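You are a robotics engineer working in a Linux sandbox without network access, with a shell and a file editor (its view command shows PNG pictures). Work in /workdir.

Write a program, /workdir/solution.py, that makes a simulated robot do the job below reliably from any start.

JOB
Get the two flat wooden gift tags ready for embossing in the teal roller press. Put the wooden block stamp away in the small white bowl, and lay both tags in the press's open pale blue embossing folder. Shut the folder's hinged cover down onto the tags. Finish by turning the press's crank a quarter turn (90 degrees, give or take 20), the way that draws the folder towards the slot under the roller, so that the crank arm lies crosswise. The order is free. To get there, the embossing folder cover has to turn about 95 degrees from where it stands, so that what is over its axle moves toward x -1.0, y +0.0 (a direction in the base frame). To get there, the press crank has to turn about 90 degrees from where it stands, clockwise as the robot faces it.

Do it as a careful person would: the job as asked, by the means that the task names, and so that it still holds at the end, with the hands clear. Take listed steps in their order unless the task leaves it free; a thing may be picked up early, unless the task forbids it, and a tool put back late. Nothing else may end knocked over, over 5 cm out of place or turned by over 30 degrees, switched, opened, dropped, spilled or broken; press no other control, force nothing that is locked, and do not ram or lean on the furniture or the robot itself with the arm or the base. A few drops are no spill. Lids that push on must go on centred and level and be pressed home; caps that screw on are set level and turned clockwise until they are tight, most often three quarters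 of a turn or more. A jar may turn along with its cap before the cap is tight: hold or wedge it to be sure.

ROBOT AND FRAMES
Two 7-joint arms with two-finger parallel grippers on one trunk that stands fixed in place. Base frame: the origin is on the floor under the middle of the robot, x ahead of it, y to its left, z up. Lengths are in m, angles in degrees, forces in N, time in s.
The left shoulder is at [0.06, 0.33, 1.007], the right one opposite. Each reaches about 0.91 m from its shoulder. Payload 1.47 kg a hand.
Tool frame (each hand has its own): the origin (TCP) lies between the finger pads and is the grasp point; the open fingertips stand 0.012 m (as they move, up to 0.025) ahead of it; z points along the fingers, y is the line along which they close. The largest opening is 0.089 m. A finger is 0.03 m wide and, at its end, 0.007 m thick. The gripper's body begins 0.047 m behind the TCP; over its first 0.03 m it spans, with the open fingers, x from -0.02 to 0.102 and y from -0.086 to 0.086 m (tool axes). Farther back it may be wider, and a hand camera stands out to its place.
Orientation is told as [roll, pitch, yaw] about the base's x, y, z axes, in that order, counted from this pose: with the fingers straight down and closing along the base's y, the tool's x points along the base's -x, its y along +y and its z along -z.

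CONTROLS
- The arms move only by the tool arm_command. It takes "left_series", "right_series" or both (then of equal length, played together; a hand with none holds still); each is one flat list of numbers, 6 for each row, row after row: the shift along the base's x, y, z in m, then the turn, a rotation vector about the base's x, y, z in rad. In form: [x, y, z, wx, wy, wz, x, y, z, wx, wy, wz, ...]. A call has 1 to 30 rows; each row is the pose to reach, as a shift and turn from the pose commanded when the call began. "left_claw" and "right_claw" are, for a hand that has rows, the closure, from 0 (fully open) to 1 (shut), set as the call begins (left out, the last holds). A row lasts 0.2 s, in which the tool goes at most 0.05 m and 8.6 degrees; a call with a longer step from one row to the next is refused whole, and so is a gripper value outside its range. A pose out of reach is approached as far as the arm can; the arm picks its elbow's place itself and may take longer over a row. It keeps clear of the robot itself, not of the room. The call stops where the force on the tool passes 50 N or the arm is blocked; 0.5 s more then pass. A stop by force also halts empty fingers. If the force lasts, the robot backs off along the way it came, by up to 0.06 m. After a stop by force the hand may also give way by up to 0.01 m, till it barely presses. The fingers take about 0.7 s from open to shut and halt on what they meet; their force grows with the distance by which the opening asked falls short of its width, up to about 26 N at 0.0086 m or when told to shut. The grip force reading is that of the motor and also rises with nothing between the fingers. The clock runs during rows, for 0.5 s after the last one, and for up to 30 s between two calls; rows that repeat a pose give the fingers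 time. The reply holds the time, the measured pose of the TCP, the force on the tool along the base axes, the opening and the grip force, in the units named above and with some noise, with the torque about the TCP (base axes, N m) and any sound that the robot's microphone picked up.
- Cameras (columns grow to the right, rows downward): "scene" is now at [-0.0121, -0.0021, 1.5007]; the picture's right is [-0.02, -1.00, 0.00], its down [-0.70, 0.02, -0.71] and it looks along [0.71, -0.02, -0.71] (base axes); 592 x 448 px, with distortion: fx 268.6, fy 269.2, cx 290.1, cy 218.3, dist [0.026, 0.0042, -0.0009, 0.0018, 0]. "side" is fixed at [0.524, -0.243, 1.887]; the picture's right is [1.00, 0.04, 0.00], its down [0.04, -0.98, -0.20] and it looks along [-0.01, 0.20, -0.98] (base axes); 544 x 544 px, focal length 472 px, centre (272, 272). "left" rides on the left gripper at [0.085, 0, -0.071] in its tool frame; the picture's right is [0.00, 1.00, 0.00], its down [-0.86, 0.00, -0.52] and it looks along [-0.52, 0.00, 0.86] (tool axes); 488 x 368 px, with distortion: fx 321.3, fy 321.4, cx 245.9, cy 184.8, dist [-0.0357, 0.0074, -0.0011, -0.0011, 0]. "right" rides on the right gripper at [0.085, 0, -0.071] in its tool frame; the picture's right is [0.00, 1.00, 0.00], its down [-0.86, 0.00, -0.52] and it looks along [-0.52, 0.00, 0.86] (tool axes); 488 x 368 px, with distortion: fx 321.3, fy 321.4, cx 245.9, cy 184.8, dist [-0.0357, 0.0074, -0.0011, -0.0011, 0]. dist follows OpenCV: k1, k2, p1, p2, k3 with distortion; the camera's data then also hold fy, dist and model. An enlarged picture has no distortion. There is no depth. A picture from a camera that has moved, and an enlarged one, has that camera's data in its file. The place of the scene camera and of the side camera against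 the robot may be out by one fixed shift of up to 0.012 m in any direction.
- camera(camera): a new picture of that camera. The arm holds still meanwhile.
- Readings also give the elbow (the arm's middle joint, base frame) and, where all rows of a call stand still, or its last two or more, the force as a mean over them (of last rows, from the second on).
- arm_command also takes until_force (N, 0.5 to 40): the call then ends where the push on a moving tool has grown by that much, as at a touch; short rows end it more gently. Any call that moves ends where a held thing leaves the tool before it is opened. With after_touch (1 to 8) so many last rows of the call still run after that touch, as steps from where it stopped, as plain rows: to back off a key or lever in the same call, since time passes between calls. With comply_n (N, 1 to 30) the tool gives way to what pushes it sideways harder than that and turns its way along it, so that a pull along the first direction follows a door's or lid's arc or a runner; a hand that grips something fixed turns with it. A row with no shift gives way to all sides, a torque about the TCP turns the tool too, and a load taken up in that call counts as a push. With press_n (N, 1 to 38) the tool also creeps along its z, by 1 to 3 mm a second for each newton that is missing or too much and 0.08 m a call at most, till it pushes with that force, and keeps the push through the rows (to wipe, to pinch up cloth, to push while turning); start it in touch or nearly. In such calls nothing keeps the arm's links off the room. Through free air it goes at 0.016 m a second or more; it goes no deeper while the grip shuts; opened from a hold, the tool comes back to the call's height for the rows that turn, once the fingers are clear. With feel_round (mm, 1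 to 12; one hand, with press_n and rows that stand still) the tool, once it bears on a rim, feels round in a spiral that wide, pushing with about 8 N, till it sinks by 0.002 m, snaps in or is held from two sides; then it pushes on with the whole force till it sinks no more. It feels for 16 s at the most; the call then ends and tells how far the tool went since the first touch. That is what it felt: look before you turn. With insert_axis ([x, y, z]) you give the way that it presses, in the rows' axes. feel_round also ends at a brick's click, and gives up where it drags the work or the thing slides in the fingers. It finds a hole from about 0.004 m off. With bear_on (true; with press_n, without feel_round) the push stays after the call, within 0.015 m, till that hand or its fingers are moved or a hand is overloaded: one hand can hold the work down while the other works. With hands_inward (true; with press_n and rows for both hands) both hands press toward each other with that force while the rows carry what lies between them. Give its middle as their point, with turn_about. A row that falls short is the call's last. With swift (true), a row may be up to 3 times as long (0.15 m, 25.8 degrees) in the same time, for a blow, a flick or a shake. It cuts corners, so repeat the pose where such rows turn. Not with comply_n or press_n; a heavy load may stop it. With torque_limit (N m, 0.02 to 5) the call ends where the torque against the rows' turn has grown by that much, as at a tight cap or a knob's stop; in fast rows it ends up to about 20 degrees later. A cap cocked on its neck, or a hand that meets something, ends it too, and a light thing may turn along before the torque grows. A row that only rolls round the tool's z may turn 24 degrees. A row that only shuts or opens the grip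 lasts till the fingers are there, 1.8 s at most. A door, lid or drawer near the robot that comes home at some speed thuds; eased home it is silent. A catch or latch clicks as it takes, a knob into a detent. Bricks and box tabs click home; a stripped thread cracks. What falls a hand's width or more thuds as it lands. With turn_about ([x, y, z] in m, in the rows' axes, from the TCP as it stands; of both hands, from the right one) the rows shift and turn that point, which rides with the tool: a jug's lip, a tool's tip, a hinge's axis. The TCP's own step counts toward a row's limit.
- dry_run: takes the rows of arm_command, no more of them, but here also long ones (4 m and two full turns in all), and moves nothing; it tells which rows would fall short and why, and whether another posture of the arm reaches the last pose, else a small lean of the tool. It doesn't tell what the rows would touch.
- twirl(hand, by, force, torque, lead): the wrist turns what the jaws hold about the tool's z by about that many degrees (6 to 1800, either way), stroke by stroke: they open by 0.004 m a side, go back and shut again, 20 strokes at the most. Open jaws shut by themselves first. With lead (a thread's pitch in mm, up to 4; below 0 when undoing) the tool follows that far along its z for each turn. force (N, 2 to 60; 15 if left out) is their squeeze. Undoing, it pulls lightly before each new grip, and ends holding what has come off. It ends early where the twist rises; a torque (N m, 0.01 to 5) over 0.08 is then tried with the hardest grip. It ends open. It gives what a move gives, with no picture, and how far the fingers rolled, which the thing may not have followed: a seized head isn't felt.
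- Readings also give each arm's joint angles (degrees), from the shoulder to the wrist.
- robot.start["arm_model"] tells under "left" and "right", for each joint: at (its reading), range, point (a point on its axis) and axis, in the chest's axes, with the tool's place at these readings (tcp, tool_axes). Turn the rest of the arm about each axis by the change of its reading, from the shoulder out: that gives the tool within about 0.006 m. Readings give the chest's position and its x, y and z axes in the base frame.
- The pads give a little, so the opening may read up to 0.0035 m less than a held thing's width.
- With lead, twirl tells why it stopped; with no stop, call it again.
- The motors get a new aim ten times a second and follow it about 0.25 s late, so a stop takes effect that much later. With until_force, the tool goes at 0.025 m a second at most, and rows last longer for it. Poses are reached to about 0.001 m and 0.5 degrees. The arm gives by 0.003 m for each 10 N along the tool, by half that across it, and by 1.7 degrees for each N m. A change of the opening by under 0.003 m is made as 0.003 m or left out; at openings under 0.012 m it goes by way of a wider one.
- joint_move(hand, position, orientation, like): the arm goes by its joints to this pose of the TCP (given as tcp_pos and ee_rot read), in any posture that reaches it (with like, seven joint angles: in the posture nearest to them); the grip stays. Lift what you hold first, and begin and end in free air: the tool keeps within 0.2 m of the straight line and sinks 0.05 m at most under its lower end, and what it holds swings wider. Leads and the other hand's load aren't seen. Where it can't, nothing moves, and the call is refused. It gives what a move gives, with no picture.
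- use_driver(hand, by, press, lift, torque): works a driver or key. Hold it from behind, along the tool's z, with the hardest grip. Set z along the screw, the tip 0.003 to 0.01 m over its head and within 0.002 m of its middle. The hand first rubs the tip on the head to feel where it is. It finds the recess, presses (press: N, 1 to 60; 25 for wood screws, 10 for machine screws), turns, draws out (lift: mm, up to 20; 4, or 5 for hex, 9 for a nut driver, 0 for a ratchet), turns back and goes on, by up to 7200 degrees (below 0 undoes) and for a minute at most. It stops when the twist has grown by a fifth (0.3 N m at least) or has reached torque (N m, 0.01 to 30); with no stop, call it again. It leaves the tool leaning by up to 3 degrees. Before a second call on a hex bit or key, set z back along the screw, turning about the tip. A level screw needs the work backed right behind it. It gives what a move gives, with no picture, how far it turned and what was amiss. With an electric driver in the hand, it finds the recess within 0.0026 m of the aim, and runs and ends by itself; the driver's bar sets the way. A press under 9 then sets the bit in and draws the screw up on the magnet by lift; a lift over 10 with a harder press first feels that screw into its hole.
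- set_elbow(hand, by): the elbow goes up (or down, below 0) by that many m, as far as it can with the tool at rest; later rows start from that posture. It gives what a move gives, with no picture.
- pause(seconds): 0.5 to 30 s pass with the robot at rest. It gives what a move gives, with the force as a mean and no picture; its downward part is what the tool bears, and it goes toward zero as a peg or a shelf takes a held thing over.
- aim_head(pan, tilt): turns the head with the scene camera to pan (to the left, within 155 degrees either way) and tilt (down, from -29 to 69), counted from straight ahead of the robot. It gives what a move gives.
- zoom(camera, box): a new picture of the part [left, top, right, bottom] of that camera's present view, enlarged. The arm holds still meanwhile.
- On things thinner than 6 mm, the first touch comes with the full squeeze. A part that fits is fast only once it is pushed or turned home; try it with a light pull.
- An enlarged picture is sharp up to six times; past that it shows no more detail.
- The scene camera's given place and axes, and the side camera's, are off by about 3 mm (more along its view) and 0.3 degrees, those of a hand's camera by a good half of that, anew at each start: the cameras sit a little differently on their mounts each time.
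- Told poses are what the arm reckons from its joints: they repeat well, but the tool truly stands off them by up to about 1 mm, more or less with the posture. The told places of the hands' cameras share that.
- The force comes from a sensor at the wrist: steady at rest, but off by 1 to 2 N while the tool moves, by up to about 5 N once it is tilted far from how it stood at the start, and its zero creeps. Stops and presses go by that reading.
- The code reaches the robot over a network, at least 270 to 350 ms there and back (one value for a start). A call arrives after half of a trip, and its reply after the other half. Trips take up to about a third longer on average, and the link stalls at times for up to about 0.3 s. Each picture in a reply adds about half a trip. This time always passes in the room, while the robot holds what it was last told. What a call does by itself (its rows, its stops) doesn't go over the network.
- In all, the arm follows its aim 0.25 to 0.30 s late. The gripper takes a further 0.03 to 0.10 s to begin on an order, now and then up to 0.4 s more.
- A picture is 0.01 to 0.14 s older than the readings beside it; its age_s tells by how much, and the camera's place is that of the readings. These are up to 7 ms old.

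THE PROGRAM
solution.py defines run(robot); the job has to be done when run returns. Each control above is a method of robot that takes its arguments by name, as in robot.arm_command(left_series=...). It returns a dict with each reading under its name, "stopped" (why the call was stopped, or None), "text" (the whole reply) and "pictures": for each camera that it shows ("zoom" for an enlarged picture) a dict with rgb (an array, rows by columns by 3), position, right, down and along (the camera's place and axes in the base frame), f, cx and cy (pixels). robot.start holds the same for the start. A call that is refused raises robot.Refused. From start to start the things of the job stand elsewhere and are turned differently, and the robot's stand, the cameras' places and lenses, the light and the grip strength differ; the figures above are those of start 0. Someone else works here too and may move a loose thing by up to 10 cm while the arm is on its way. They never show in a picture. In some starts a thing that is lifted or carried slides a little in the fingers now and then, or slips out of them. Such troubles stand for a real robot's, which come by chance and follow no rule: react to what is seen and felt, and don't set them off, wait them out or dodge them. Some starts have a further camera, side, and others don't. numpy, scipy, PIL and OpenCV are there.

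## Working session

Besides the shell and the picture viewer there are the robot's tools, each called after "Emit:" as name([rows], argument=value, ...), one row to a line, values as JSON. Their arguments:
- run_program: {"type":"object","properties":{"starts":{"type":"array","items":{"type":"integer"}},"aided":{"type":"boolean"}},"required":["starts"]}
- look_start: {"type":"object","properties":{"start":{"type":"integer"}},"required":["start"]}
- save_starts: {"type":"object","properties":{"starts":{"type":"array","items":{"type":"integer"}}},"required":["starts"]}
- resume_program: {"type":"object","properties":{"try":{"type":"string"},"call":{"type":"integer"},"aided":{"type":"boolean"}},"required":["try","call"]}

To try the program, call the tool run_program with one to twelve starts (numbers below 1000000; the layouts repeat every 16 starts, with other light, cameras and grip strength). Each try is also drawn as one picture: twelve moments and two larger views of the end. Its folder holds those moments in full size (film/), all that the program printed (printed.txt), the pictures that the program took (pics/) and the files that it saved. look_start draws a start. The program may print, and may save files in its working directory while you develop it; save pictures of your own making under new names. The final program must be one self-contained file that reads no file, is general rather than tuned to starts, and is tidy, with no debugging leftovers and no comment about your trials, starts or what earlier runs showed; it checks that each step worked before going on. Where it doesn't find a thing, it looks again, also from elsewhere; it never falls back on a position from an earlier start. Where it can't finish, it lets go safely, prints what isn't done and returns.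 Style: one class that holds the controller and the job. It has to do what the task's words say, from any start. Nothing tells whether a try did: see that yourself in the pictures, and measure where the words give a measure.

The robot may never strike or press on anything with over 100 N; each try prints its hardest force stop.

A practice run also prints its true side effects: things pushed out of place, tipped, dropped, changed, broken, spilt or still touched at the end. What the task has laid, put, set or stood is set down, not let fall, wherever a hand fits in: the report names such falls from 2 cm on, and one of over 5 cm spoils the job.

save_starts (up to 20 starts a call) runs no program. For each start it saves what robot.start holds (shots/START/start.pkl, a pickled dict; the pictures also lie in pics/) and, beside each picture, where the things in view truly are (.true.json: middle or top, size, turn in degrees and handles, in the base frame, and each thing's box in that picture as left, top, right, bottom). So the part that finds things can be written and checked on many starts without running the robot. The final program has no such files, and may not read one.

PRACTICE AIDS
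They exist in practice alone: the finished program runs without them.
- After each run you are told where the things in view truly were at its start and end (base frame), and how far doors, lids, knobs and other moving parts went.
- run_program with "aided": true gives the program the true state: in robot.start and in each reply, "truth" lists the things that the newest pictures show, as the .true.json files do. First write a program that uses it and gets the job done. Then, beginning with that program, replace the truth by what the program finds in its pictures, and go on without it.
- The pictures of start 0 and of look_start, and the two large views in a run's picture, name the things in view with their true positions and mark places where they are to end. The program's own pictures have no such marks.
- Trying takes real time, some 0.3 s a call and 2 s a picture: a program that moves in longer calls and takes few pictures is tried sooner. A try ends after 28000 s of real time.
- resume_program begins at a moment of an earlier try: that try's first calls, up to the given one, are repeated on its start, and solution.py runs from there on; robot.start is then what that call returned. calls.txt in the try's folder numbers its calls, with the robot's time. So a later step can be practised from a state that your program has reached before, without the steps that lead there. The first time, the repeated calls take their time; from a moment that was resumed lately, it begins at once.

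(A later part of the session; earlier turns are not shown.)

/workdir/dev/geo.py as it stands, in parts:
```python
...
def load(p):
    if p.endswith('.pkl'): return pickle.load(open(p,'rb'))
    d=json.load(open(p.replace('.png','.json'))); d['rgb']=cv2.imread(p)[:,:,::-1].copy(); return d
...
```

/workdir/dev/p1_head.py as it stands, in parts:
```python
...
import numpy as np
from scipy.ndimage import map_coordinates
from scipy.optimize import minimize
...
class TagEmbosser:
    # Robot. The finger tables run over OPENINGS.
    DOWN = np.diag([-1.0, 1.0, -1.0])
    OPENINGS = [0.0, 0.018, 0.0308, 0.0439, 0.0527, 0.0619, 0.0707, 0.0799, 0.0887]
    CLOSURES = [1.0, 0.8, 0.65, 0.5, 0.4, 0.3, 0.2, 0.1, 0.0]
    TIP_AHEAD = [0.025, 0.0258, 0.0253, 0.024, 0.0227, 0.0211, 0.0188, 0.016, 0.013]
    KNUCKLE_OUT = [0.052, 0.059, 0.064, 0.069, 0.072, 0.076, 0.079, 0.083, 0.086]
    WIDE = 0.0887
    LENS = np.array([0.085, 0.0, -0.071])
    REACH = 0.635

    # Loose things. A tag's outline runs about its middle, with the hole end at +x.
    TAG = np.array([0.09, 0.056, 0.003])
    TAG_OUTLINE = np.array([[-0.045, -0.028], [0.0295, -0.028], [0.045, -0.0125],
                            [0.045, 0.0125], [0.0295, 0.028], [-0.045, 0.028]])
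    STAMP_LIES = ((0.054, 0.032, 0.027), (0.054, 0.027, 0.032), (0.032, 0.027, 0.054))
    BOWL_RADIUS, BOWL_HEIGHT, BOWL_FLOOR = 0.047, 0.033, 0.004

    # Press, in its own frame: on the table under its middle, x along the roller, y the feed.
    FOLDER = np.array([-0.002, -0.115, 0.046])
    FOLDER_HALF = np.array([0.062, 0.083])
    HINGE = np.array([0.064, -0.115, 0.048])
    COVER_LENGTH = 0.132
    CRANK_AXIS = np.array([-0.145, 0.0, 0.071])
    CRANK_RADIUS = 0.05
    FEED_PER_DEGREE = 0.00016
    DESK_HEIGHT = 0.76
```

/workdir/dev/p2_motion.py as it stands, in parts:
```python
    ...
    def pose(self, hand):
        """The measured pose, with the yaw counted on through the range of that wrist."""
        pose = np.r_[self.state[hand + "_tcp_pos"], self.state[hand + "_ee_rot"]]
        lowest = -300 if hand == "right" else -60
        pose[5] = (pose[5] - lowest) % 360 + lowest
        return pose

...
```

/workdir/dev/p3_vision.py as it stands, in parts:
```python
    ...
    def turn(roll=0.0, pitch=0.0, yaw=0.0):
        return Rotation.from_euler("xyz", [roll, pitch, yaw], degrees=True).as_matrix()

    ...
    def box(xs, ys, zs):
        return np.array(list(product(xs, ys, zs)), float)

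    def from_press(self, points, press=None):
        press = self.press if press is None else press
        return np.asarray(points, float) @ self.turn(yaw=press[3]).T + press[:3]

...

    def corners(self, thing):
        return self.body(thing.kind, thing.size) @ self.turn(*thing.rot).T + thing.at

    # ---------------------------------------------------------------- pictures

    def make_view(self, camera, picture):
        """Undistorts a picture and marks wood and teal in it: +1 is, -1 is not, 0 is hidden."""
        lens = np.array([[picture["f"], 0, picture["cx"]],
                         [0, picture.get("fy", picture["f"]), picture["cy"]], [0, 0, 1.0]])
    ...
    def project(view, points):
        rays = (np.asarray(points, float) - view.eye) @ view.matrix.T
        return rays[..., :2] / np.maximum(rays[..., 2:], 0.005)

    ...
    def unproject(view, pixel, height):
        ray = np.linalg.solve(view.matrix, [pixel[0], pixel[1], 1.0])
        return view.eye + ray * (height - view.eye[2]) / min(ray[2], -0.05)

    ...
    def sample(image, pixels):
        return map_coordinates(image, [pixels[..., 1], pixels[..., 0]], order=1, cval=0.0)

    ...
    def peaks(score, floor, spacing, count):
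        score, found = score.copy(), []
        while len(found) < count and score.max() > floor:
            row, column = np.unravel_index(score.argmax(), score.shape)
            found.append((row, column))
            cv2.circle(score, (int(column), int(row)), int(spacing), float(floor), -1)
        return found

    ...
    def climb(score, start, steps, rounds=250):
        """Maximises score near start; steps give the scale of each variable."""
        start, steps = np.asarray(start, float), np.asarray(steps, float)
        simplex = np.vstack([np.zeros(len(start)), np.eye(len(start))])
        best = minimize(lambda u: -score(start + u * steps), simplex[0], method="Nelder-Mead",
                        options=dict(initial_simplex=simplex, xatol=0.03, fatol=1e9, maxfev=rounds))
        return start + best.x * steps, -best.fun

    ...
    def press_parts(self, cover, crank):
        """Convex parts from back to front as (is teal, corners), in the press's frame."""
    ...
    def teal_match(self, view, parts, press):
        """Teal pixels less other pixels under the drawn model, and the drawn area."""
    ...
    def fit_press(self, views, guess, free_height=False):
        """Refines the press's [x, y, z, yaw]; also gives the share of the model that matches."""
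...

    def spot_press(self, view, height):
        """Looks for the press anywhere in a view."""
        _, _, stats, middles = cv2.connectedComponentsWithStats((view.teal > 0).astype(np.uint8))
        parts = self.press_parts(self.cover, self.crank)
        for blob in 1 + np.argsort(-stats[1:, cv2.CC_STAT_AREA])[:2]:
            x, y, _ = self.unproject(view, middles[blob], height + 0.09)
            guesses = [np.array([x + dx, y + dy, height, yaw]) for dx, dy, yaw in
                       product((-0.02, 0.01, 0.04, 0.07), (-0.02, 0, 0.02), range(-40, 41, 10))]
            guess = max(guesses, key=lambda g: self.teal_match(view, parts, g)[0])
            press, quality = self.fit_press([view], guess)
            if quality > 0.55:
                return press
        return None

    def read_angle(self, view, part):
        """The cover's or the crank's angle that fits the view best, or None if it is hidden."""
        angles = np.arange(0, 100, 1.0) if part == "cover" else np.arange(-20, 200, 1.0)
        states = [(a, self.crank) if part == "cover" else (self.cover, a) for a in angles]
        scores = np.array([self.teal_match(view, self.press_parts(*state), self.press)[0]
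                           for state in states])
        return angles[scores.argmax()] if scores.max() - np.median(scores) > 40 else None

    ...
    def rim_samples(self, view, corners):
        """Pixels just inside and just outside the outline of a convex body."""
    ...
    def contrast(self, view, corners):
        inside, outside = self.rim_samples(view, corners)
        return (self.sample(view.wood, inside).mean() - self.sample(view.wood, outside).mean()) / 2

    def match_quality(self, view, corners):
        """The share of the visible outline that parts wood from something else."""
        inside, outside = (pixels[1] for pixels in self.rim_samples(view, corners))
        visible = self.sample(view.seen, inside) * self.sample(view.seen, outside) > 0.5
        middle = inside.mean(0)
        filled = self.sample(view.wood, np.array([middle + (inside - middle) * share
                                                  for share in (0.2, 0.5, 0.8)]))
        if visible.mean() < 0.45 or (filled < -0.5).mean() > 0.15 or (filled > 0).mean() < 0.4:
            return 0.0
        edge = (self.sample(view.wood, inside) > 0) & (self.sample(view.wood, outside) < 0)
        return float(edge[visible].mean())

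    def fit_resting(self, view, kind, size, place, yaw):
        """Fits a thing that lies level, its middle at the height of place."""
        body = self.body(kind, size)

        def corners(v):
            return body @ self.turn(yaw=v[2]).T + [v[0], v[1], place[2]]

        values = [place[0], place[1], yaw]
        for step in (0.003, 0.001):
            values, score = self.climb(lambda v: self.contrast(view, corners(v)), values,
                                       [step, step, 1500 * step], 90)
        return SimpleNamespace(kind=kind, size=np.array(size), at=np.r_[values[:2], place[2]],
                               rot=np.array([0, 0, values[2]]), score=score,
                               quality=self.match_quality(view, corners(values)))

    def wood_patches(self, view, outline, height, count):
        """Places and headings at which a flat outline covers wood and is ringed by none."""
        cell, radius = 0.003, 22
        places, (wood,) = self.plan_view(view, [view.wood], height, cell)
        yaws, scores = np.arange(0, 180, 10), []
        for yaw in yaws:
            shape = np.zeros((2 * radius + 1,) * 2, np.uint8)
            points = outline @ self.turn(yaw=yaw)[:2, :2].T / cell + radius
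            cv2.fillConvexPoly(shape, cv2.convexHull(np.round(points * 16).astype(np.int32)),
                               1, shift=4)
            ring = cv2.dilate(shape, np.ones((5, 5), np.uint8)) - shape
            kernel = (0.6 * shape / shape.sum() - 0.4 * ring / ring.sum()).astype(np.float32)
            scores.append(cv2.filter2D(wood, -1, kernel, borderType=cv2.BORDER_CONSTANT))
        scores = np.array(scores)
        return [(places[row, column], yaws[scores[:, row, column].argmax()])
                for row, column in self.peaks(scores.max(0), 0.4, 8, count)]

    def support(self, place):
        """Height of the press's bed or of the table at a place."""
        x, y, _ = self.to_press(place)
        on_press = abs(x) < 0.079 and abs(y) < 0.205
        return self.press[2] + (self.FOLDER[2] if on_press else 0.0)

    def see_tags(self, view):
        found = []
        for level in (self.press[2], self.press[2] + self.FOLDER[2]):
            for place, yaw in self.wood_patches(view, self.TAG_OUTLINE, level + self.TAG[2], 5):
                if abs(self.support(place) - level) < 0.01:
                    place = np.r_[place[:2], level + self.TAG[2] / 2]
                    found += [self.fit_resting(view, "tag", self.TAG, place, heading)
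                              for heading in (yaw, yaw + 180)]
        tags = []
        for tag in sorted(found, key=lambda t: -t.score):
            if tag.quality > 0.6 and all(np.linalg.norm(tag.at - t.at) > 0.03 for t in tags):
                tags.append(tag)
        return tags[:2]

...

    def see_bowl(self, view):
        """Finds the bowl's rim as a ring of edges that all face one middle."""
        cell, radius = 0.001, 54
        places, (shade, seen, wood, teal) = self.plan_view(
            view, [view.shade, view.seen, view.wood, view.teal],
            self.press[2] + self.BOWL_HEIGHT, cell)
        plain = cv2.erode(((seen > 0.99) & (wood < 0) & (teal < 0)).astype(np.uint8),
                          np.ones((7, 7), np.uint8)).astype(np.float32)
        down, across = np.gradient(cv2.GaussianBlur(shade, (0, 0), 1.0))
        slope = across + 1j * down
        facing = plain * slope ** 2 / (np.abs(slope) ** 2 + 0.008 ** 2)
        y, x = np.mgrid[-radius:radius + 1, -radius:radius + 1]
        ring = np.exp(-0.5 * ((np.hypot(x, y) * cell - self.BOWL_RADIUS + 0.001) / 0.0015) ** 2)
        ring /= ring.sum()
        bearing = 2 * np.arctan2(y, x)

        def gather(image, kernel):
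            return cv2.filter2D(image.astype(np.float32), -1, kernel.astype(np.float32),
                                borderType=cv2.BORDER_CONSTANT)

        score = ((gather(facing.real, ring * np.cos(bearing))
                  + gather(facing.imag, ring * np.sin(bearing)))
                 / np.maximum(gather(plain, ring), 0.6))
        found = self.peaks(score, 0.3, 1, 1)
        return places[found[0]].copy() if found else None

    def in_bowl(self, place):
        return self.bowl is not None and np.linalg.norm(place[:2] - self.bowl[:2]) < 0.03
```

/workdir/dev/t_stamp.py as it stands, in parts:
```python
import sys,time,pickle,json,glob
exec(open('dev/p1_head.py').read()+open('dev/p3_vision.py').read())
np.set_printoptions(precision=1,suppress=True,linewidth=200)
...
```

View /workdir/pics/v.png

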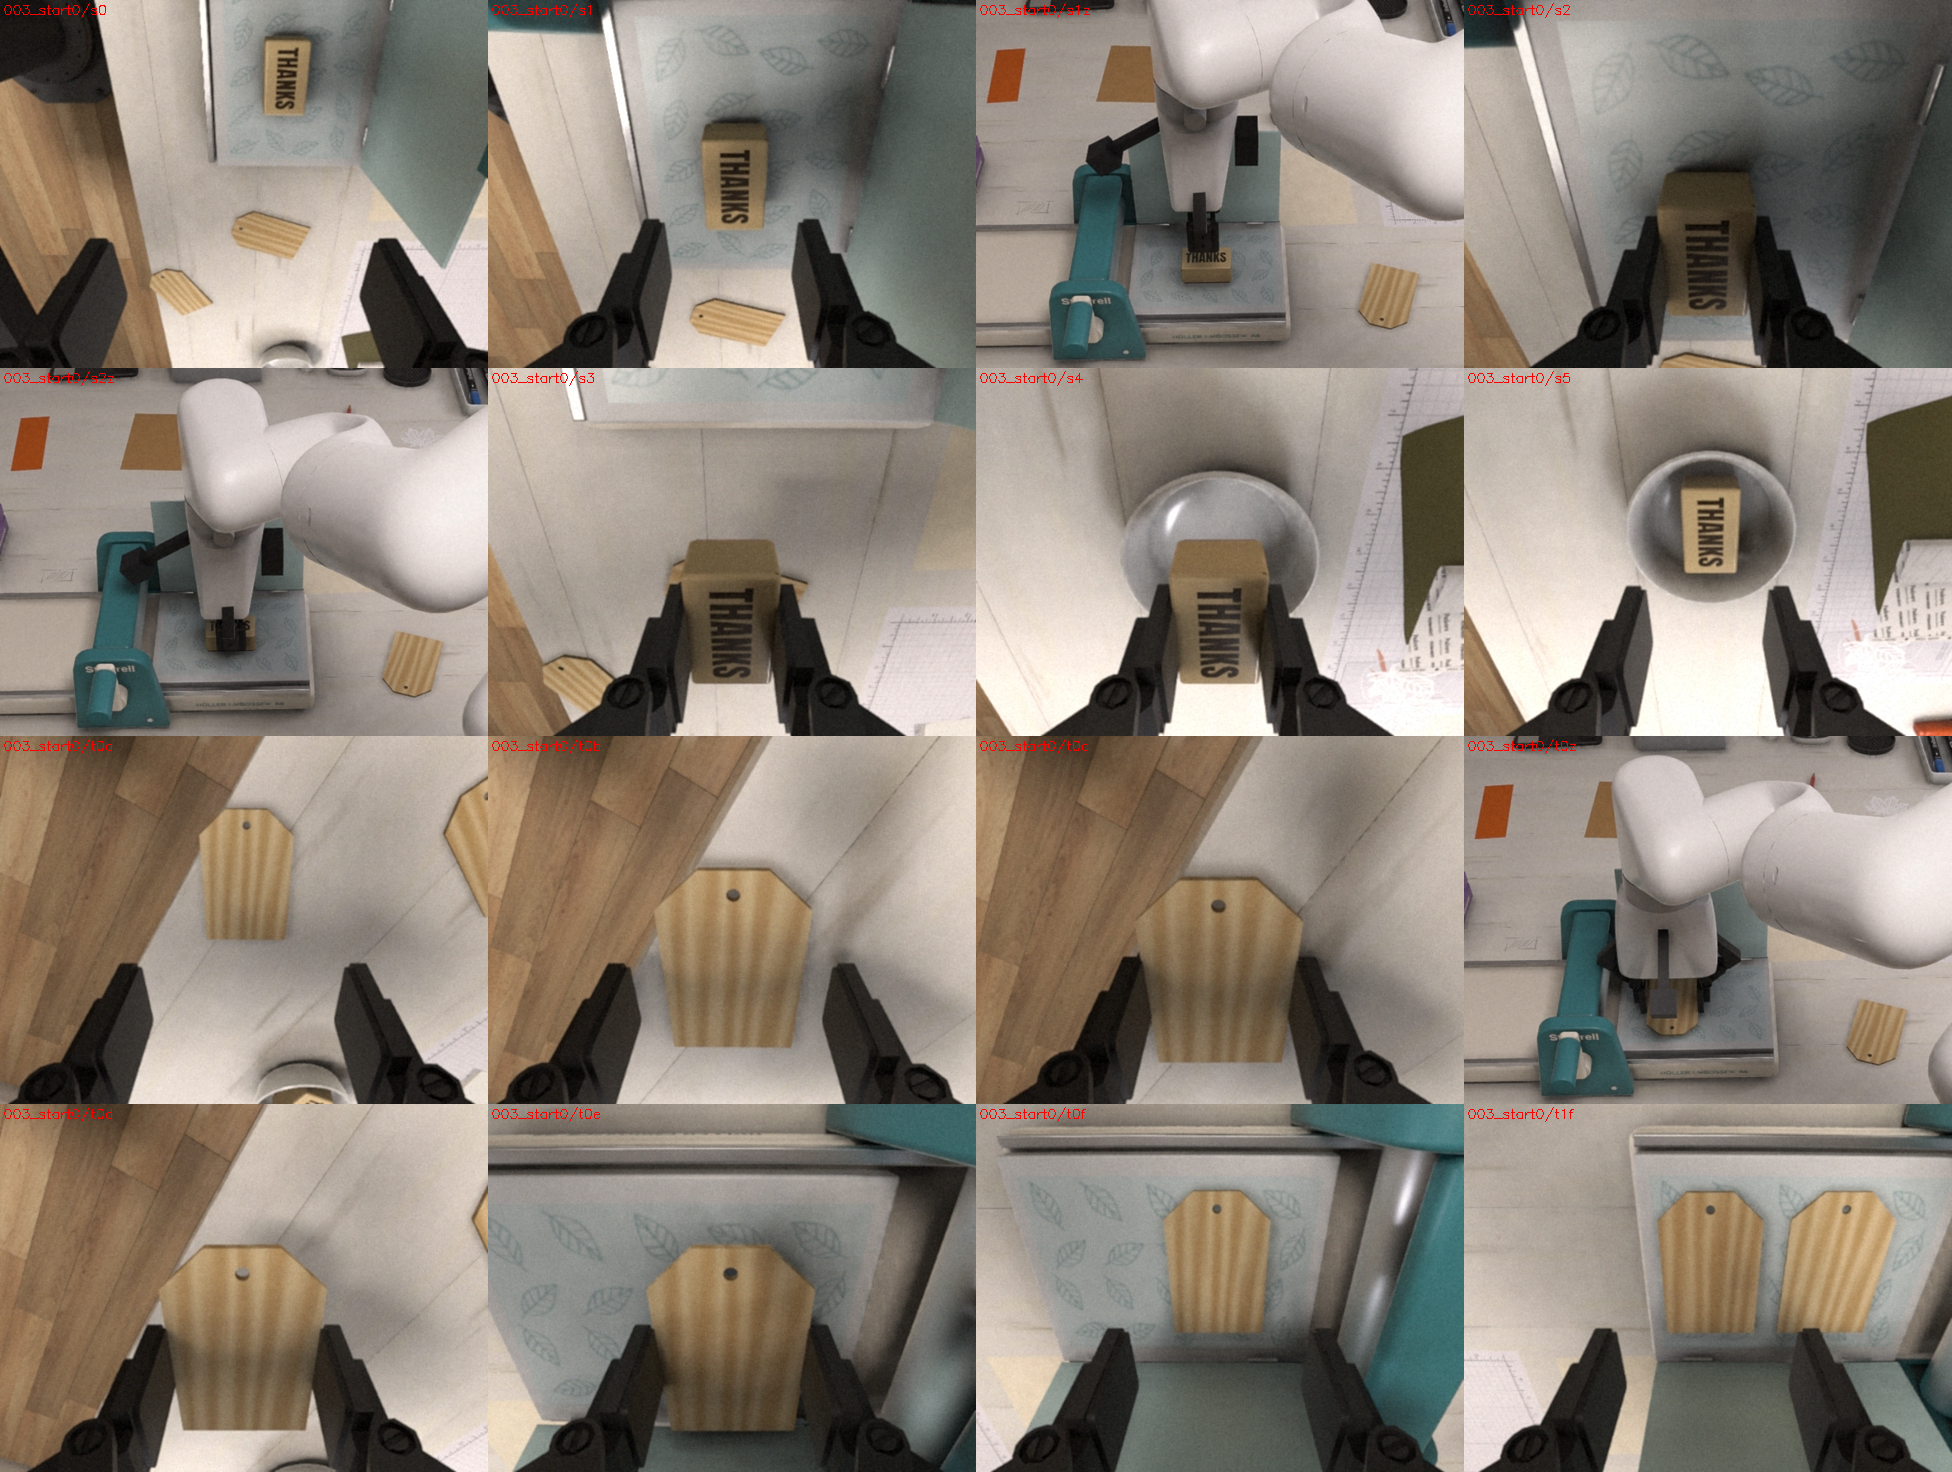

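```bash
cd /workdir; sed -n '/^def run/,$p' runs/005_start0/solution.py; cat runs/005_start0/printed.txt | cut -c1-220 | head -60; df -h . | tail -1; nproc
```

```text
def run(robot):
    b=B(robot)
    px,py=.61,.15; f=[.608,.035]
    def now(n='embossing folder cover'):
        b.pic('side'); print('   NOW',[t['now'] for t in b.last['truth'] if t['name']==n])
    H=np.array([px+.064,f[1]-.04,.808]); L=.132
    def cage(th,phi,d,back=0):
        R=Rot.from_euler('y',-phi,degrees=True).as_matrix()@rpy(0,0,-90)
        t=np.radians(th); u=np.array([-np.cos(t),0,np.sin(t)])
        M=H+u*(L-d/2)
        return M+R[:,2]*(d/2*np.cos(np.radians(phi-90+th))-.0255-back),R
    p,R=cage(95,28,.014,.05)
    b.move('right',[.58,f[1]-.04,.97],R,claw=cl(.026))
    b.move('right',p,R); b.pic('right','k0')
    p,R=cage(95,28,.014)
    b.move('right',p,R,step=.005,until_force=4); b.pic('right','k1'); now()
    for th in (85,75,60,45,30,20,12,6,2):
        phi=np.interp(th,[10,70,95],[60,35,28]); d=np.interp(th,[5,30],[.008,.014])
        p,R=cage(th,phi,d)
        rep=b.move('right',p,R,step=.008,ang=3,until_force=4); print(th,rep['text'].split('\n')[-1][:100]); now()
        if th in (60,20,2): b.pic('right','k_%d'%th); b.pic('scene','ks_%d'%th,box=[200,150,360,290])
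    b.move('right',p+[-.03,0,.005],R,step=.004); now()
    b.move('right',p+[-.04,0,.12],R)
    b.move('right',[.45,-.25,1.05],rpy(0,0,-45))
    P=np.array([px-.145,py,.831])
    def crank(a,roll,back=0):
        R=rpy(roll,0,0); a=np.radians(a)
        return P+.05*np.array([0,-np.sin(a),np.cos(a)])-R[:,2]*(back+.005),R
    b.move('left',*crank(0,-15,.08),claw=cl(.05)); b.pic('left','c0')
    b.move('left',*crank(0,-15),step=.01,until_force=5); b.pic('left','c1')
    b.claw('left',cl(.029))
    for a in range(10,100,12):
        b.move('left',*crank(a,-15+a*.72),step=.004,ang=3,until_force=25); now('press crank')
    b.pic('left','c2'); b.pic('scene','c2s',box=[200,150,360,290])
    b.claw('left',cl(.045))
    b.move('left',*crank(94,-15+94*.72,.09),step=.01)
    b.move('left',[px-.12,py-.03,1.05],rpy()); b.pic('left','c3')
    b.note(robot.pause(seconds=10)); now('press crank')
right -> [ 0.58  -0.005  0.97 ] got [0.5805, -0.0047, 0.9695] [27.9, -0.1, -90.1] F [-0.2, 0.1, -0.1] op 0.0259 0.0 stop None J [65.1, 15.3, -31.6, 109.0, -13.9, 35.8, -44.2]
right -> [ 0.6522 -0.005   0.994 ] got [0.6522, -0.0049, 0.9945] [27.8, -0.1, -90.1] F [0.1, 0.4, 0.1] op 0.0259 0.0 stop None J [56.8, 25.8, -29.9, 91.3, -2.9, 42.1, -56.1]
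right -> [ 0.6757 -0.005   0.9499] got [0.6756, -0.0046, 0.9492] [28.2, 0.2, -89.8] F [-0.5, 0.5, 0.0] op 0.0259 0.0 stop None J [52.9, 31.9, -27.4, 90.1, -0.4, 36.5, -57.7]
   NOW [95.2]
right -> [ 0.6533 -0.005   0.949 ] got [0.6528, -0.0054, 0.9492] [31.0, 0.2, -89.8] F [0.0, -0.1, 0.5] op 0.0259 0.1 stop None J [58.2, 27.5, -30.7, 98.7, -5.3, 30.8, -52.6]
85 head pan, tilt: [-1.3, 44.8]
   NOW [89.3]
right -> [ 0.6312 -0.005   0.9445] got [0.6317, -0.0058, 0.9443] [33.4, -0.2, -90.2] F [0.3, -0.2, 0.0] op 0.0259 0.0 stop None J [63.9, 24.6, -34.8, 105.4, -11.1, 26.4, -46.0]
75 head pan, tilt: [-1.3, 44.8]
   NOW [79.3]
right -> [ 0.5998 -0.005   0.9307] got [0.5995, -0.0041, 0.9312] [39.2, -0.1, -90.1] F [0.0, 0.2, -0.3] op 0.0259 0.6 stop None J [78.0, 23.2, -47.3, 116.0, -21.9, 16.8, -32.6]
60 head pan, tilt: [-1.3, 44.8]
   NOW [54.6]
right -> [ 0.5724 -0.005   0.9094] got [0.573, -0.0051, 0.9097] [45.7, 0.1, -90.1] F [-0.1, 0.3, 0.2] op 0.0259 0.1 stop None J [94.3, 29.4, -63.5, 124.5, -31.3, 5.9, -16.9]
45 head pan, tilt: [-1.3, 44.8]
   NOW [39.9]
right -> [ 0.5512 -0.005   0.882 ] got [0.5507, -0.0052, 0.882] [51.6, 0.0, -90.0] F [0.3, -0.1, 0.1] op 0.0259 0.5 stop None J [105.1, 43.2, -73.1, 130.8, -30.0, -5.1, -6.8]
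30 head pan, tilt: [-1.3, 44.8]
   NOW [24.8]
right -> [ 0.539  -0.005   0.8623] got [0.5396, -0.0052, 0.8621] [55.5, -0.1, -89.9] F [-0.1, -0.1, 0.0] op 0.0259 0.1 stop None J [109.2, 53.7, -75.1, 133.8, -26.1, -11.1, -1.7]
20 head pan, tilt: [-1.3, 44.8]
   NOW [14.9]
right -> [ 0.5317 -0.005   0.8452] got [0.5309, -0.0044, 0.8446] [59.4, 0.0, -89.9] F [-0.4, 0.2, 0.0] op 0.0259 0.3 stop None J [112.4, 63.4, -75.2, 135.6, -21.2, -15.2, 2.7]
12 head pan, tilt: [-1.3, 44.8]
   NOW [6.6]
right -> [ 0.528  -0.005   0.8322] got [0.5281, -0.0054, 0.8327] [59.9, 0.0, -89.9] F [0.0, 0.1, 0.6] op 0.0259 0.0 stop None J [112.6, 66.2, -74.2, 135.9, -19.6, -16.3, 4.1]
6 head pan, tilt: [-1.3, 44.8]
   NOW [3.9]
right -> [ 0.5271 -0.005   0.8235] got [0.5274, -0.0051, 0.8305] [59.8, 0.0, -89.9] F [-2.0, -0.1, 0.8] op 0.0265 0.9 stop stopped in row 2 (right hand): the force on the tool changed by as much as was asked; the command
2 stopped in row 2 (right hand): the force on the tool changed by as much as was asked; the commanded 
   NOW [4.0]
right -> [ 0.4971 -0.005   0.8285] got [0.4981, -0.0054, 0.8292] [60.0, 0.0, -89.9] F [0.2, 0.0, 0.6] op 0.0259 0.1 stop None J [118.8, 66.4, -74.7, 140.2, -18.1, -15.2, 5.2]
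   NOW [3.9]
right -> [ 0.4871 -0.005   0.9435] got [0.4868, -0.0046, 0.9432] [60.3, -0.1, -90.3] F [0.5, 0.5, 0.6] op 0.0259 0.0 stop None J [132.1, 49.7, -91.7, 142.4, -24.1, -2.5, -5.8]
right -> [ 0.45 -0.25  1.05] got [0.4497, -0.2497, 1.0492] [0.0, 0.1, -45.1] F [0.3, 0.0, -0.1] op 0.0259 0.0 stop None J [145.2, 21.2, -140.9, 119.3, 13.6, 77.9, -135.5]
left -> [0.465  0.172  0.9631] got [0.4652, 0.1725, 0.9633] [-14.9, -0.1, -0.2] F [0.4, 0.6, -0.5] op 0.0508 0.0 stop None J [55.6, -12.0, -38.8, 129.6, 8.1, 55.6, -167.4]
left -> [0.465  0.1513 0.8858] got [0.4648, 0.1511, 0.8858] [-14.9, -0.1, 0.3] F [0.2, 0.5, -0.3] op 0.0508 0.0 stop None J [57.7, -2.2, -39.0, 135.2, 18.8, 43.0, -174.4]
left -> [0.4648 0.1511 0.8858] got [0.4648, 0.1512, 0.886] [-15.0, -0.2, 0.3] F [0.3, 0.5, -0.5] op 0.0288 0.0 stop None J [57.7, -2.2, -39.0, 135.2, 18.7, 43.0, -174.4]
left -> [0.465  0.142  0.8852] got [0.4652, 0.1423, 0.8844] [-7.9, 0.2, 0.1] F [-0.3, 1.5, 0.5] op 0.0292 0.7 stop None J [58.9, 0.2, -36.8, 132.2, 10.5, 45.3, -165.2]
   NOW [4.6]
left -> [0.465  0.1312 0.8824] got [0.4649, 0.1309, 0.883] [0.7, 0.0, -0.1] F [0.1, 0.1, -0.4] op 0.0288 0.0 stop None J [60.9, 3.6, -34.7, 128.2, 1.9, 49.1, -155.2]
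   NOW [17.9]
left -> [0.465  0.1212 0.8774] got [0.4648, 0.1205, 0.8776] [9.5, 0.1, 0.1] F [0.1, 0.8, 0.1] op 0.0292 0.1 stop None J [63.1, 8.7, -33.2, 123.0, -4.2, 54.6, -147.4]
   NOW [29.8]
left -> [0.465  0.1125 0.8705] got [0.4654, 0.1136, 0.8702] [18.3, -0.1, -0.3] F [0.3, -0.4, 0.1] op 0.0288 0.1 stop None J [67.8, 14.9, -35.0, 117.9, -8.0, 60.0, -142.7]
   NOW [40.8]
left -> [0.465  0.1053 0.862 ] got [0.4644, 0.1047, 0.8619] [26.7, 0.0, 0.3] F [0.0, 0.4, -0.1] op 0.0292 0.0 stop None J [69.3, 21.7, -33.8, 111.8, -10.3, 66.4, -138.5]
   NOW [53.6]
left -> [0.465  0.1001 0.8522] got [0.4645, 0.1002, 0.852] [35.5, 0.1, 0.0] F [0.0, -0.1, 0.6] op 0.0292 0.2 stop None J [70.4, 28.8, -32.9, 105.9, -12.7, 72.6, -135.9]
   NOW [64.7]
left -> [0.465  0.097  0.8416] got [0.4653, 0.0965, 0.8416] [44.0, 0.1, 0.0] F [0.3, -0.7, 0.1] op 0.0292 0.4 stop None J [70.9, 36.3, -32.0, 99.4, -14.5, 79.1, -134.2]
   NOW [76.5]
left -> [0.465  0.0961 0.8305] got [0.4654, 0.0965, 0.8312] [52.6, -0.1, -0.1] F [0.2, -0.6, 0.7] op 0.0288 0.0 stop None J [72.4, 44.1, -32.9, 93.5, -15.6, 84.9, -133.5]
   NOW [88.1]
left -> [0.4654 0.0965 0.8312] got [0.4655, 0.0965, 0.8313] [52.7, -0.1, -0.1] F [0.5, -0.7, 0.3] op 0.0461 0.1 stop None J [72.5, 44.2, -32.9, 93.4, -15.7, 85.0, -133.5]
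left -> [0.465  0.0246 0.8851] got [0.4651, 0.0249, 0.8848] [52.7, -0.1, -0.1] F [0.1, -0.8, -0.1] op 0.0461 0.2 stop None J [71.1, 49.7, -30.3, 72.5, -14.0, 100.6, -135.6]
left -> [0.49 0.12 1.05] got [0.4893, 0.1196, 1.0491] [-0.1, 0.2, -0.2] F [0.3, 0.0, -0.3] op 0.0461 0.0 stop None J [62.2, -0.3, -36.1, 103.7, 0.0, 76.7, -154.0]
   NOW [88.1]
/dev/vda        252G  1.6G   80G   2% /
2
```

```bash
cd /workdir; sed -n '/^def run/,$p' runs/003_start0/solution.py | head -70; python3 - <<'EOF'
import json,glob
for s in range(16):
    T={}
    for f in glob.glob(f'shots/{s}/pics/*.true.json'):
        for t in json.load(open(f))['things']:
            if 'centre' in t: T[(t['name'],tuple(t['centre']))]=t
    p=[k[1] for k in T if k[0]=='embossing press'][0]
    print(s,p[:2],[(k[0][:4],round(k[1][0]-p[0],3),round(k[1][1]-p[1],3),T[k].get('yaw')) for k in T if k[0] in('plywood gift tag','bead dish')])
EOF
```

```text
def run(robot):
    b=B(robot)
    T=robot.start['truth']
    if isinstance(T,dict): T=T['things']
    get=lambda n:[t for t in T if t['name']==n]
    st=get('wood block stamp')[0]; bowl=get('bead dish')[0]; tags=get('plywood gift tag'); f=get('embossing folder')[0]['top']
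    px,py=f[0]+.002,f[1]+.115
    b.move('left',[0.42,0.36,1.12],rpy(0,0,0))
    sx,sy,_=st['centre']
    b.move('right',[sx-.03,sy-.03,1.0],rpy(0,0,-90))
    b.pic('right','s0')
    b.move('right',[sx,sy,0.90],rpy(0,0,-90),claw=cl(.048),step=.02)
    b.pic('right','s1'); b.pic('scene','s1z',box=[220,150,340,270])
    b.move('right',[sx,sy,0.806+.012+.025],step=.01,until_force=5)
    b.claw('right',1)
    b.pic('right','s2'); b.pic('scene','s2z',box=[220,150,340,270])
    b.move('right',[sx,sy,0.865],step=.01)
    bx,by,_=bowl['centre']
    b.move('right',[sx,sy-.15,0.865],step=.03)
    b.pic('right','s3')
    b.move('right',[bx,by,0.85],step=.03)
    b.pic('right','s4')
    b.move('right',[bx,by,0.79],step=.004,until_force=2.5)
    b.claw('right',cl(.044))
    b.move('right',[bx,by,0.88],step=.02)
    b.pic('right','s5')
    for i,t in enumerate(tags):
        x,y,_=t['centre']; yaw=(t['yaw']-15)%180-165
        b.move('right',[x,y,0.88],rpy(0,0,yaw),claw=cl(.072))
        b.pic('right',f't{i}a')
        b.move('right',[x,y,0.79],step=.02)
        b.pic('right',f't{i}b')
        rep=b.move('right',[x,y,0.77],step=.002,until_force=3)
        p=b.pose('right')[0]
        b.move('right',p+[0,0,.003])
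        b.claw('right',1)
        b.pic('right',f't{i}c')
        b.move('right',[x,y,0.80],step=.005)
        b.move('right',[x,y,0.85],step=.02)
        b.pic('right',f't{i}d')
        b.move('right',[f[0]-.02,f[1]-.2,0.85],rpy(),step=.03)
        yy=f[1]+(.026,-.046)[i]
        b.move('right',[f[0]-.004,yy,0.85],rpy(),step=.02,until_force=8)
        b.pic('right',f't{i}e')
        b.move('right',[f[0]-.004,yy,0.82],step=.002,until_force=3)
        b.pic('scene',f't{i}z',box=[220,150,340,270])
        b.claw('right',cl(.064))
        b.move('right',[f[0]-.004,yy,0.90],step=.01)
        b.pic('right',f't{i}f')
    hx=px+.064
    b.move('right',[f[0],f[1],1.02],claw=1)
    b.move('right',[hx+.05,f[1],1.02])
    b.move('right',[hx+.05,f[1],0.945])
    for dx in (.02,.01,0,-.01,-.02,-.035,-.05):
        b.move('right',[hx+dx+.015,f[1],0.945-max(0,-dx)*.2],step=.004,hold=2)
        pic=b.pic('side'); 
        print([t['now'] for t in b.last['truth'] if t['name']=='embossing folder cover'], b.last['text'].split('\n')[-1])
    b.move('right',[hx-.05,f[1],1.02])
    b.pic('scene','cz',box=[220,150,340,270])
0 (0.61, 0.15) [('bead', 0.025, -0.59, 100.0), ('plyw', -0.136, -0.426, 121.0), ('plyw', -0.013, -0.321, 161.0)]Traceback (most recent call last):
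  File "<stdin>", line 7, in <module>
IndexError: list index out of range
```

```bash
cd /workdir; python3 - <<'EOF'
import json,glob
for s in range(16):
    T={}
    for f in glob.glob(f'shots/{s}/pics/*.true.json'):
        for t in json.load(open(f))['things']:
            if 'centre' in t: T[(t['name'],tuple(t['centre']))]=t
    p=[k[1] for k in T if k[0]=='press roller'][0]
    print(s,p[:2],[(k[0][:4],round(k[1][0]-p[0],3),round(k[1][1]-p[1],3),T[k].get('yaw')) for k in T if k[0] in('plywood gift tag','bead dish')])
EOF
```

```text
0 (0.61, 0.15) [('bead', 0.025, -0.59, 100.0), ('plyw', -0.136, -0.426, 121.0), ('plyw', -0.013, -0.321, 161.0)]Traceback (most recent call last):
  File "<stdin>", line 7, in <module>
IndexError: list index out of range
```

```bash
cd /workdir; python3 - <<'EOF'
import json,glob
for s in range(16):
    T={}
    for f in glob.glob(f'shots/{s}/pics/*.true.json'):
        for t in json.load(open(f))['things']:
            if 'centre' in t: T[(t['name'],tuple(t['centre']))]=t
    p=[k[1] for k in T if k[0]=='wood block stamp'][0]; p=(round(p[0]+.012,3),round(p[1]+.115,3))
    print(s,p[:2],[(k[0][:4],round(k[1][0]-p[0],3),round(k[1][1]-p[1],3),T[k].get('yaw')) for k in T if k[0] in('plywood gift tag','bead dish')])
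EOF
```

```text
0 (0.61, 0.15) [('bead', 0.025, -0.59, 100.0), ('plyw', -0.136, -0.426, 121.0), ('plyw', -0.013, -0.321, 161.0)]
1 (0.71, 0.1) [('bead', -0.074, -0.598, -31.0), ('plyw', 0.02, -0.29, 0.0), ('plyw', -0.106, -0.449, 83.0)]
2 (0.71, 0.1) [('bead', -0.032, -0.461, -6.0), ('plyw', 0.044, -0.32, 98.0), ('plyw', -0.033, -0.277, -110.0)]
3 (0.66, 0.2) [('bead', -0.108, -0.565, -154.0), ('plyw', 0.02, -0.29, 0.0), ('plyw', -0.073, -0.271, -65.0)]
4 (0.66, 0.1) [('bead', -0.069, -0.484, 151.0), ('plyw', 0.041, -0.288, -98.0), ('plyw', -0.122, -0.281, -163.0)]
5 (0.66, 0.15) [('bead', -0.038, -0.607, -34.0), ('plyw', 0.006, -0.277, -84.0), ('plyw', -0.084, -0.336, 98.0)]
6 (0.66, 0.15) [('bead', -0.019, -0.491, 177.0), ('plyw', 0.038, -0.284, -119.0), ('plyw', -0.071, -0.344, 76.0)]
7 (0.66, 0.1) [('bead', -0.054, -0.456, 151.0), ('plyw', 0.057, -0.285, -4.0), ('plyw', -0.101, -0.276, 88.0)]
8 (0.66, 0.1) [('bead', -0.063, -0.589, -95.0), ('plyw', -0.03, -0.321, -83.0), ('plyw', -0.114, -0.308, -129.0)]
9 (0.66, 0.15) [('bead', -0.005, -0.635, -70.0), ('plyw', -0.034, -0.294, -136.0), ('plyw', -0.083, -0.432, -106.0)]
10 (0.61, 0.1) [('bead', 0.033, -0.598, -157.0), ('plyw', -0.085, -0.328, 57.0), ('plyw', -0.05, -0.433, 176.0)]
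11 (0.66, 0.1) [('bead', -0.06, -0.556, -96.0), ('plyw', 0.02, -0.29, 0.0), ('plyw', -0.087, -0.267, 161.0)]
12 (0.61, 0.15) [('bead', 0.03, -0.526, 120.0), ('plyw', 0.033, -0.305, -140.0), ('plyw', -0.127, -0.357, 95.0)]
13 (0.66, 0.15) [('bead', -0.098, -0.617, -28.0), ('plyw', 0.032, -0.267, 148.0), ('plyw', -0.075, -0.292, 18.0)]
14 (0.61, 0.2) [('bead', -0.076, -0.466, 127.0), ('plyw', 0.003, -0.273, -55.0), ('plyw', -0.112, -0.332, 71.0)]
15 (0.61, 0.15) [('bead', -0.093, -0.61, 59.0), ('plyw', 0.004, -0.281, -74.0), ('plyw', -0.033, -0.399, -167.0)]
```

```bash
cd /workdir
python3 - <<'EOF'
import re
h=open('dev/p1_head.py').read()
i=h.index('    # Loose things.')
h=h[:i]+'''    # Loose things. A tag's outline runs about its middle, with the hole end at +x. The stamp may
    # rest on three faces, each told by the size of its wood and the height of the wood's middle.
    TAG = np.array([0.09, 0.056, 0.003])
    TAG_OUTLINE = np.array([[-0.045, -0.028], [0.0295, -0.028], [0.045, -0.0125],
                            [0.045, 0.0125], [0.0295, 0.028], [-0.045, 0.028]])
    STAMP_RESTS = (((0.052, 0.031, 0.019), 0.017), ((0.052, 0.02, 0.031), 0.016),
                   ((0.031, 0.02, 0.052), 0.027))
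    BOWL_RADIUS, BOWL_HEIGHT, BOWL_FLOOR = 0.047, 0.033, 0.004

    # Press, in its own frame: on the table under its middle, x along the roller, y the feed.
    FOLDER = np.array([-0.002, -0.115, 0.046])
    FOLDER_HALF = np.array([0.062, 0.083])
    HINGE = np.array([0.064, -0.115, 0.048])
    COVER_LENGTH = 0.132
    CRANK_AXIS = np.array([-0.145, 0.0, 0.071])
    CRANK_RADIUS = 0.05
    FEED_PER_DEGREE = 0.00016
    DESK_HEIGHT = 0.76
    # The press as blocks that stand on the table: x from, x to, y from, y to, top.
    PRESS_BLOCKS = ((-0.08, 0.08, -0.205, 0.205, 0.046), (-0.08, 0.08, -0.02, 0.02, 0.114),
                    (-0.096, -0.079, -0.047, 0.047, 0.06), (-0.096, -0.079, -0.04, 0.04, 0.118),
                    (0.079, 0.096, -0.047, 0.047, 0.06), (0.079, 0.096, -0.04, 0.04, 0.118),
                    (-0.168, -0.095, -0.013, 0.013, 0.133))
    COVER_BLOCKS = ((0.063, 0.07, -0.198, -0.032, 0.115), (0.069, 0.078, -0.198, -0.032, 0.182))

    # Where the left hand watches the press from, and the places that a search looks at.
    WATCH_POSES = ((-0.10, -0.01, 0.27, 0, 12, 5), (-0.21, 0.13, 0.29, -12, 0, 25))
    SEARCH_PLACES = ((-0.01, -0.13, 0.046), (-0.06, -0.34, 0), (-0.04, -0.53, 0),
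                     (-0.14, -0.42, 0), (0.08, -0.38, 0), (-0.04, -0.7, 0), (-0.14, -0.2, 0),
                     (0.1, -0.58, 0), (-0.14, -0.6, 0))
'''
h=h.replace("from scipy.ndimage import map_coordinates","from scipy.ndimage import map_coordinates, maximum_filter1d")
h=h.replace("    REACH = 0.635\n","    REACH = 0.635\n    REST = np.array([0.38, -0.38, 1.13, 0, 0, -45])\n")
open('dev/p1_head.py','w').write(h)

v=open('dev/p3_vision.py').read()
a=v.index('    def corners(self, thing):'); b=v.index('    # ---------------------------------------------------------------- pictures')
v=v[:a]+'''    def corners(self, thing):
        return self.body(thing.kind, thing.size) @ self.turn(yaw=thing.yaw).T + thing.at

    def press_pose(self, pose):
        """A pose that is told in the press's frame, in the base frame."""
        return np.r_[self.from_press(pose[:3]), pose[3], pose[4], pose[5] + self.press[3]]

'''+v[b:]
a=v.index('    def spot_press'); b=v.index('    def read_angle')
v=v[:a]+'''    def spot_press(self, view):
        """Looks for the press anywhere in a view; gives guesses, each with its quality."""
        _, _, stats, middles = cv2.connectedComponentsWithStats((view.teal > 0).astype(np.uint8))
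        parts = self.press_parts(self.cover, self.crank)
        for blob in 1 + np.argsort(-stats[1:, cv2.CC_STAT_AREA])[:2]:
            x, y, _ = self.unproject(view, middles[blob], self.DESK_HEIGHT + 0.09)
            guesses = [np.array([x + dx, y + dy, self.DESK_HEIGHT, yaw]) for dx, dy, yaw in
                       product((-0.02, 0.01, 0.04, 0.07), (-0.02, 0, 0.02), range(-40, 41, 10))]
            yield self.fit_press([view], max(guesses, key=lambda g: self.teal_match(view, parts, g)[0]))

'''+v[b:]
a=v.index('    def match_quality'); b=v.index('    def wood_patches')
v=v[:a]+'''    def match_quality(self, view, corners):
        """The share of an outline that parts wood from something else; hidden parts count half."""
        inside, outside = (pixels[1] for pixels in self.rim_samples(view, corners))
        hidden = self.sample(view.seen, inside) * self.sample(view.seen, outside) < 0.5
        middle = inside.mean(0)
        filled = self.sample(view.wood, np.array([middle + (inside - middle) * share
                                                  for share in (0.2, 0.5, 0.8)]))
        if hidden.mean() > 0.55 or (filled < -0.5).mean() > 0.2 or (filled > 0).mean() < 0.4:
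            return 0.0
        edge = (self.sample(view.wood, inside) > 0) & (self.sample(view.wood, outside) < 0)
        return float(np.where(hidden, 0.5, edge).mean())

    def fit_resting(self, view, kind, size, place, yaw, floor):
        """Fits a thing that lies level, its middle at the height of place."""
        body = self.body(kind, size)

        def corners(v):
            return body @ self.turn(yaw=v[2]).T + [v[0], v[1], place[2]]

        values = [place[0], place[1], yaw]
        for step in (0.003, 0.001):
            values, score = self.climb(lambda v: self.contrast(view, corners(v)), values,
                                       [step, step, 1500 * step], 90)
        return SimpleNamespace(kind=kind, size=np.array(size), at=np.r_[values[:2], place[2]],
                               yaw=values[2], floor=floor, score=score,
                               quality=self.match_quality(view, corners(values)))

'''+v[b:]
a=v.index('    def see_tags'); b=v.index('    def see_bowl')
v=v[:a]+'''    def sight_things(self, view):
        """Fits tags and stamps to the patches of wood on the table and on the press."""
        stamp_outline = self.box((-0.027, 0.027), (-0.017, 0.017), [0])[:, :2]
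        for level in (self.press[2], self.press[2] + self.FOLDER[2]):
            for place, yaw in self.wood_patches(view, self.TAG_OUTLINE, level + self.TAG[2] / 2, 4):
                if abs(self.support(place) - level) < 0.01:
                    for heading in (yaw, yaw + 180):
                        yield self.fit_resting(view, "tag", self.TAG, place, heading, level)
            for place, _ in self.wood_patches(view, stamp_outline, level + 0.017, 6):
                if abs(self.support(place) - level) < 0.01:
                    floor = level + self.BOWL_FLOOR * self.in_bowl(place)
                    for size, height in self.STAMP_RESTS:
                        body = self.body("stamp", size)
                        at = self.unproject(view, self.project(view, place), floor + height)
                        yaw = max(range(0, 180, 15), key=lambda a: self.contrast(
                            view, body @ self.turn(yaw=a).T + at))
                        yield self.fit_resting(view, "stamp", size, at, yaw, floor)

    @staticmethod
    def sift(sightings):
        """The best sightings that make up one stamp and two tags, each in a place of its own."""
        things, room = [], {"stamp": 1, "tag": 2}
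        for new in sorted(sightings, key=lambda thing: -thing.quality - thing.score):
            if new.quality > 0.68 and room[new.kind] and all(
                    np.linalg.norm((new.at - thing.at)[:2]) > 0.035 for thing in things):
                room[new.kind] -= 1
                things.append(new)
        return things

'''+v[b:]
v=v.replace("self.peaks(score, 0.3, 1, 1)","self.peaks(score, 0.6, 1, 1)").replace("BOWL_HEIGHT, cell)","BOWL_HEIGHT, cell)")
v=v.replace("np.linalg.norm(place[:2] - self.bowl[:2]) < 0.03\n","np.linalg.norm(place[:2] - self.bowl[:2]) < 0.022\n")
open('dev/p3_vision.py','w').write(v.rstrip('\n')+'\n\n')
EOF
cat > dev/tv2.py <<'EOF'
import sys,time,pickle,json,glob
src=open('dev/p1_head.py').read()+open('dev/p3_vision.py').read()
exec(src)
np.set_printoptions(precision=1,suppress=True,linewidth=200)
for s in (1,2,3,4,8,9,11,12):
    T=[t for f in glob.glob(f'shots/{s}/pics/*.true.json') for t in json.load(open(f))['things']]
    g=lambda n:[t for t in T if t['name']==n]
    D=[pickle.load(open(f'runs/006_start{s}/v0{i}.pkl','rb')) for i in range(1,7)]
    P=D[0]['st']['press']
    e=TagEmbosser(); e.colour_cast=D[0]['st']['colour_cast']; e.cover=95; e.crank=0; e.bowl=None
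    V=[e.make_view(d['camera'],d) for d in D]; e.press=P
    out='%d'%s
    for v in V[3:]:
        t0=time.time(); S=list(e.sight_things(v))
        out+='\n  %.1fs n%d '%(time.time()-t0,len(S))
        for t in e.sift(S):
            b=min(g('plywood gift tag' if t.kind=='tag' else 'wood block stamp'),key=lambda u:np.linalg.norm(u['centre']-t.at))
            out+=' |%s%s %s %.0f q%.2f s%.2f'%(t.kind[0],'' if t.kind=='tag' else t.size[2],(t.at-b['centre'])[:2]*1000,(t.yaw-b['yaw']+90)%180-90,t.quality,t.score)
    print(out)
EOF
python3 dev/tv2.py
```

```text
1
  0.4s n26  |t [-0.1  0.2] -0 q0.99 s0.85 |t [0.3 0. ] 0 q1.00 s0.79
  0.4s n19  |s0.019 [-0.3 -0.2] -0 q0.98 s0.89 |t [ 0.5 -0.8] 0 q0.99 s0.75
  0.4s n23  |s0.019 [ -86.9 -355.1] -7 q0.71 s0.45
2
  0.5s n26  |t [-1.2 -1.8] 0 q1.00 s0.85 |t [-1.2 -2.1] -0 q1.00 s0.80
  0.4s n25  |s0.019 [-1.5 -2.3] 0 q1.00 s0.88 |t [-0.6 -3.3] 0 q0.97 s0.81 |t [-0.3 -3.8] -0 q0.92 s0.63
  0.4s n26  |t [-0.5 -1.7] -0 q1.00 s0.79 |t [ 109.5 -250.9] 8 q0.70 s0.65
3
  0.5s n26  |t [ 0.4 -0.2] 0 q1.00 s0.82 |t [ 0.6 -0.5] 0 q1.00 s0.77
  0.4s n23  |t [-0.2 -1.1] -0 q1.00 s0.79 |s0.019 [-2.1  0.4] 0 q0.82 s0.68 |t [-0.7 -0.4] 0 q0.73 s0.41
  0.4s n26  |t [ 136.4 -279.1] -73 q0.74 s0.48
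4
  0.5s n26  |t [-0.4 -1.1] -0 q1.00 s0.79 |t [ 115.1 -282.2] 25 q0.69 s0.65
  0.4s n23  |s0.019 [-1.2 -0.3] -0 q0.97 s0.89 |t [ 0.6 -0.6] -0 q0.99 s0.79
  0.4s n26 
8
  0.5s n26  |t [-3.  -2.3] -0 q1.00 s0.78 |t [-3.  -2.3] 0 q0.92 s0.73
  0.3s n12  |s0.019 [-3.3 -2.7] -0 q0.97 s0.87
  0.4s n26 
9
  0.4s n26  |t [-0.9  1.6] -0 q1.00 s0.87 |t [-0.8  2.6] 0 q0.99 s0.79
  0.3s n15  |s0.019 [-2.6  1.1] -0 q1.00 s0.89 |t [7.7 9.7] 1 q0.68 s0.50
  0.2s n8 
11
  0.4s n26  |t [ 1.4 -0.2] 0 q0.99 s0.82 |t [ 0.6 -0. ] 0 q0.97 s0.76
  0.3s n16  |s0.019 [-0.4  0.9] -1 q0.99 s0.84 |t [1.  2.8] 0 q0.96 s0.64 |t [0.7 2.6] 1 q0.78 s0.42
  0.3s n23 
12
  0.4s n26  |t [ 0.1 -1.2] 0 q0.99 s0.81 |t [-0.2 -1.9] -0 q0.99 s0.74
  0.4s n19  |s0.019 [-0.7 -0.9] -1 q1.00 s0.85 |t [-0.1 -1. ] -0 q0.99 s0.71
  0.2s n15 
```

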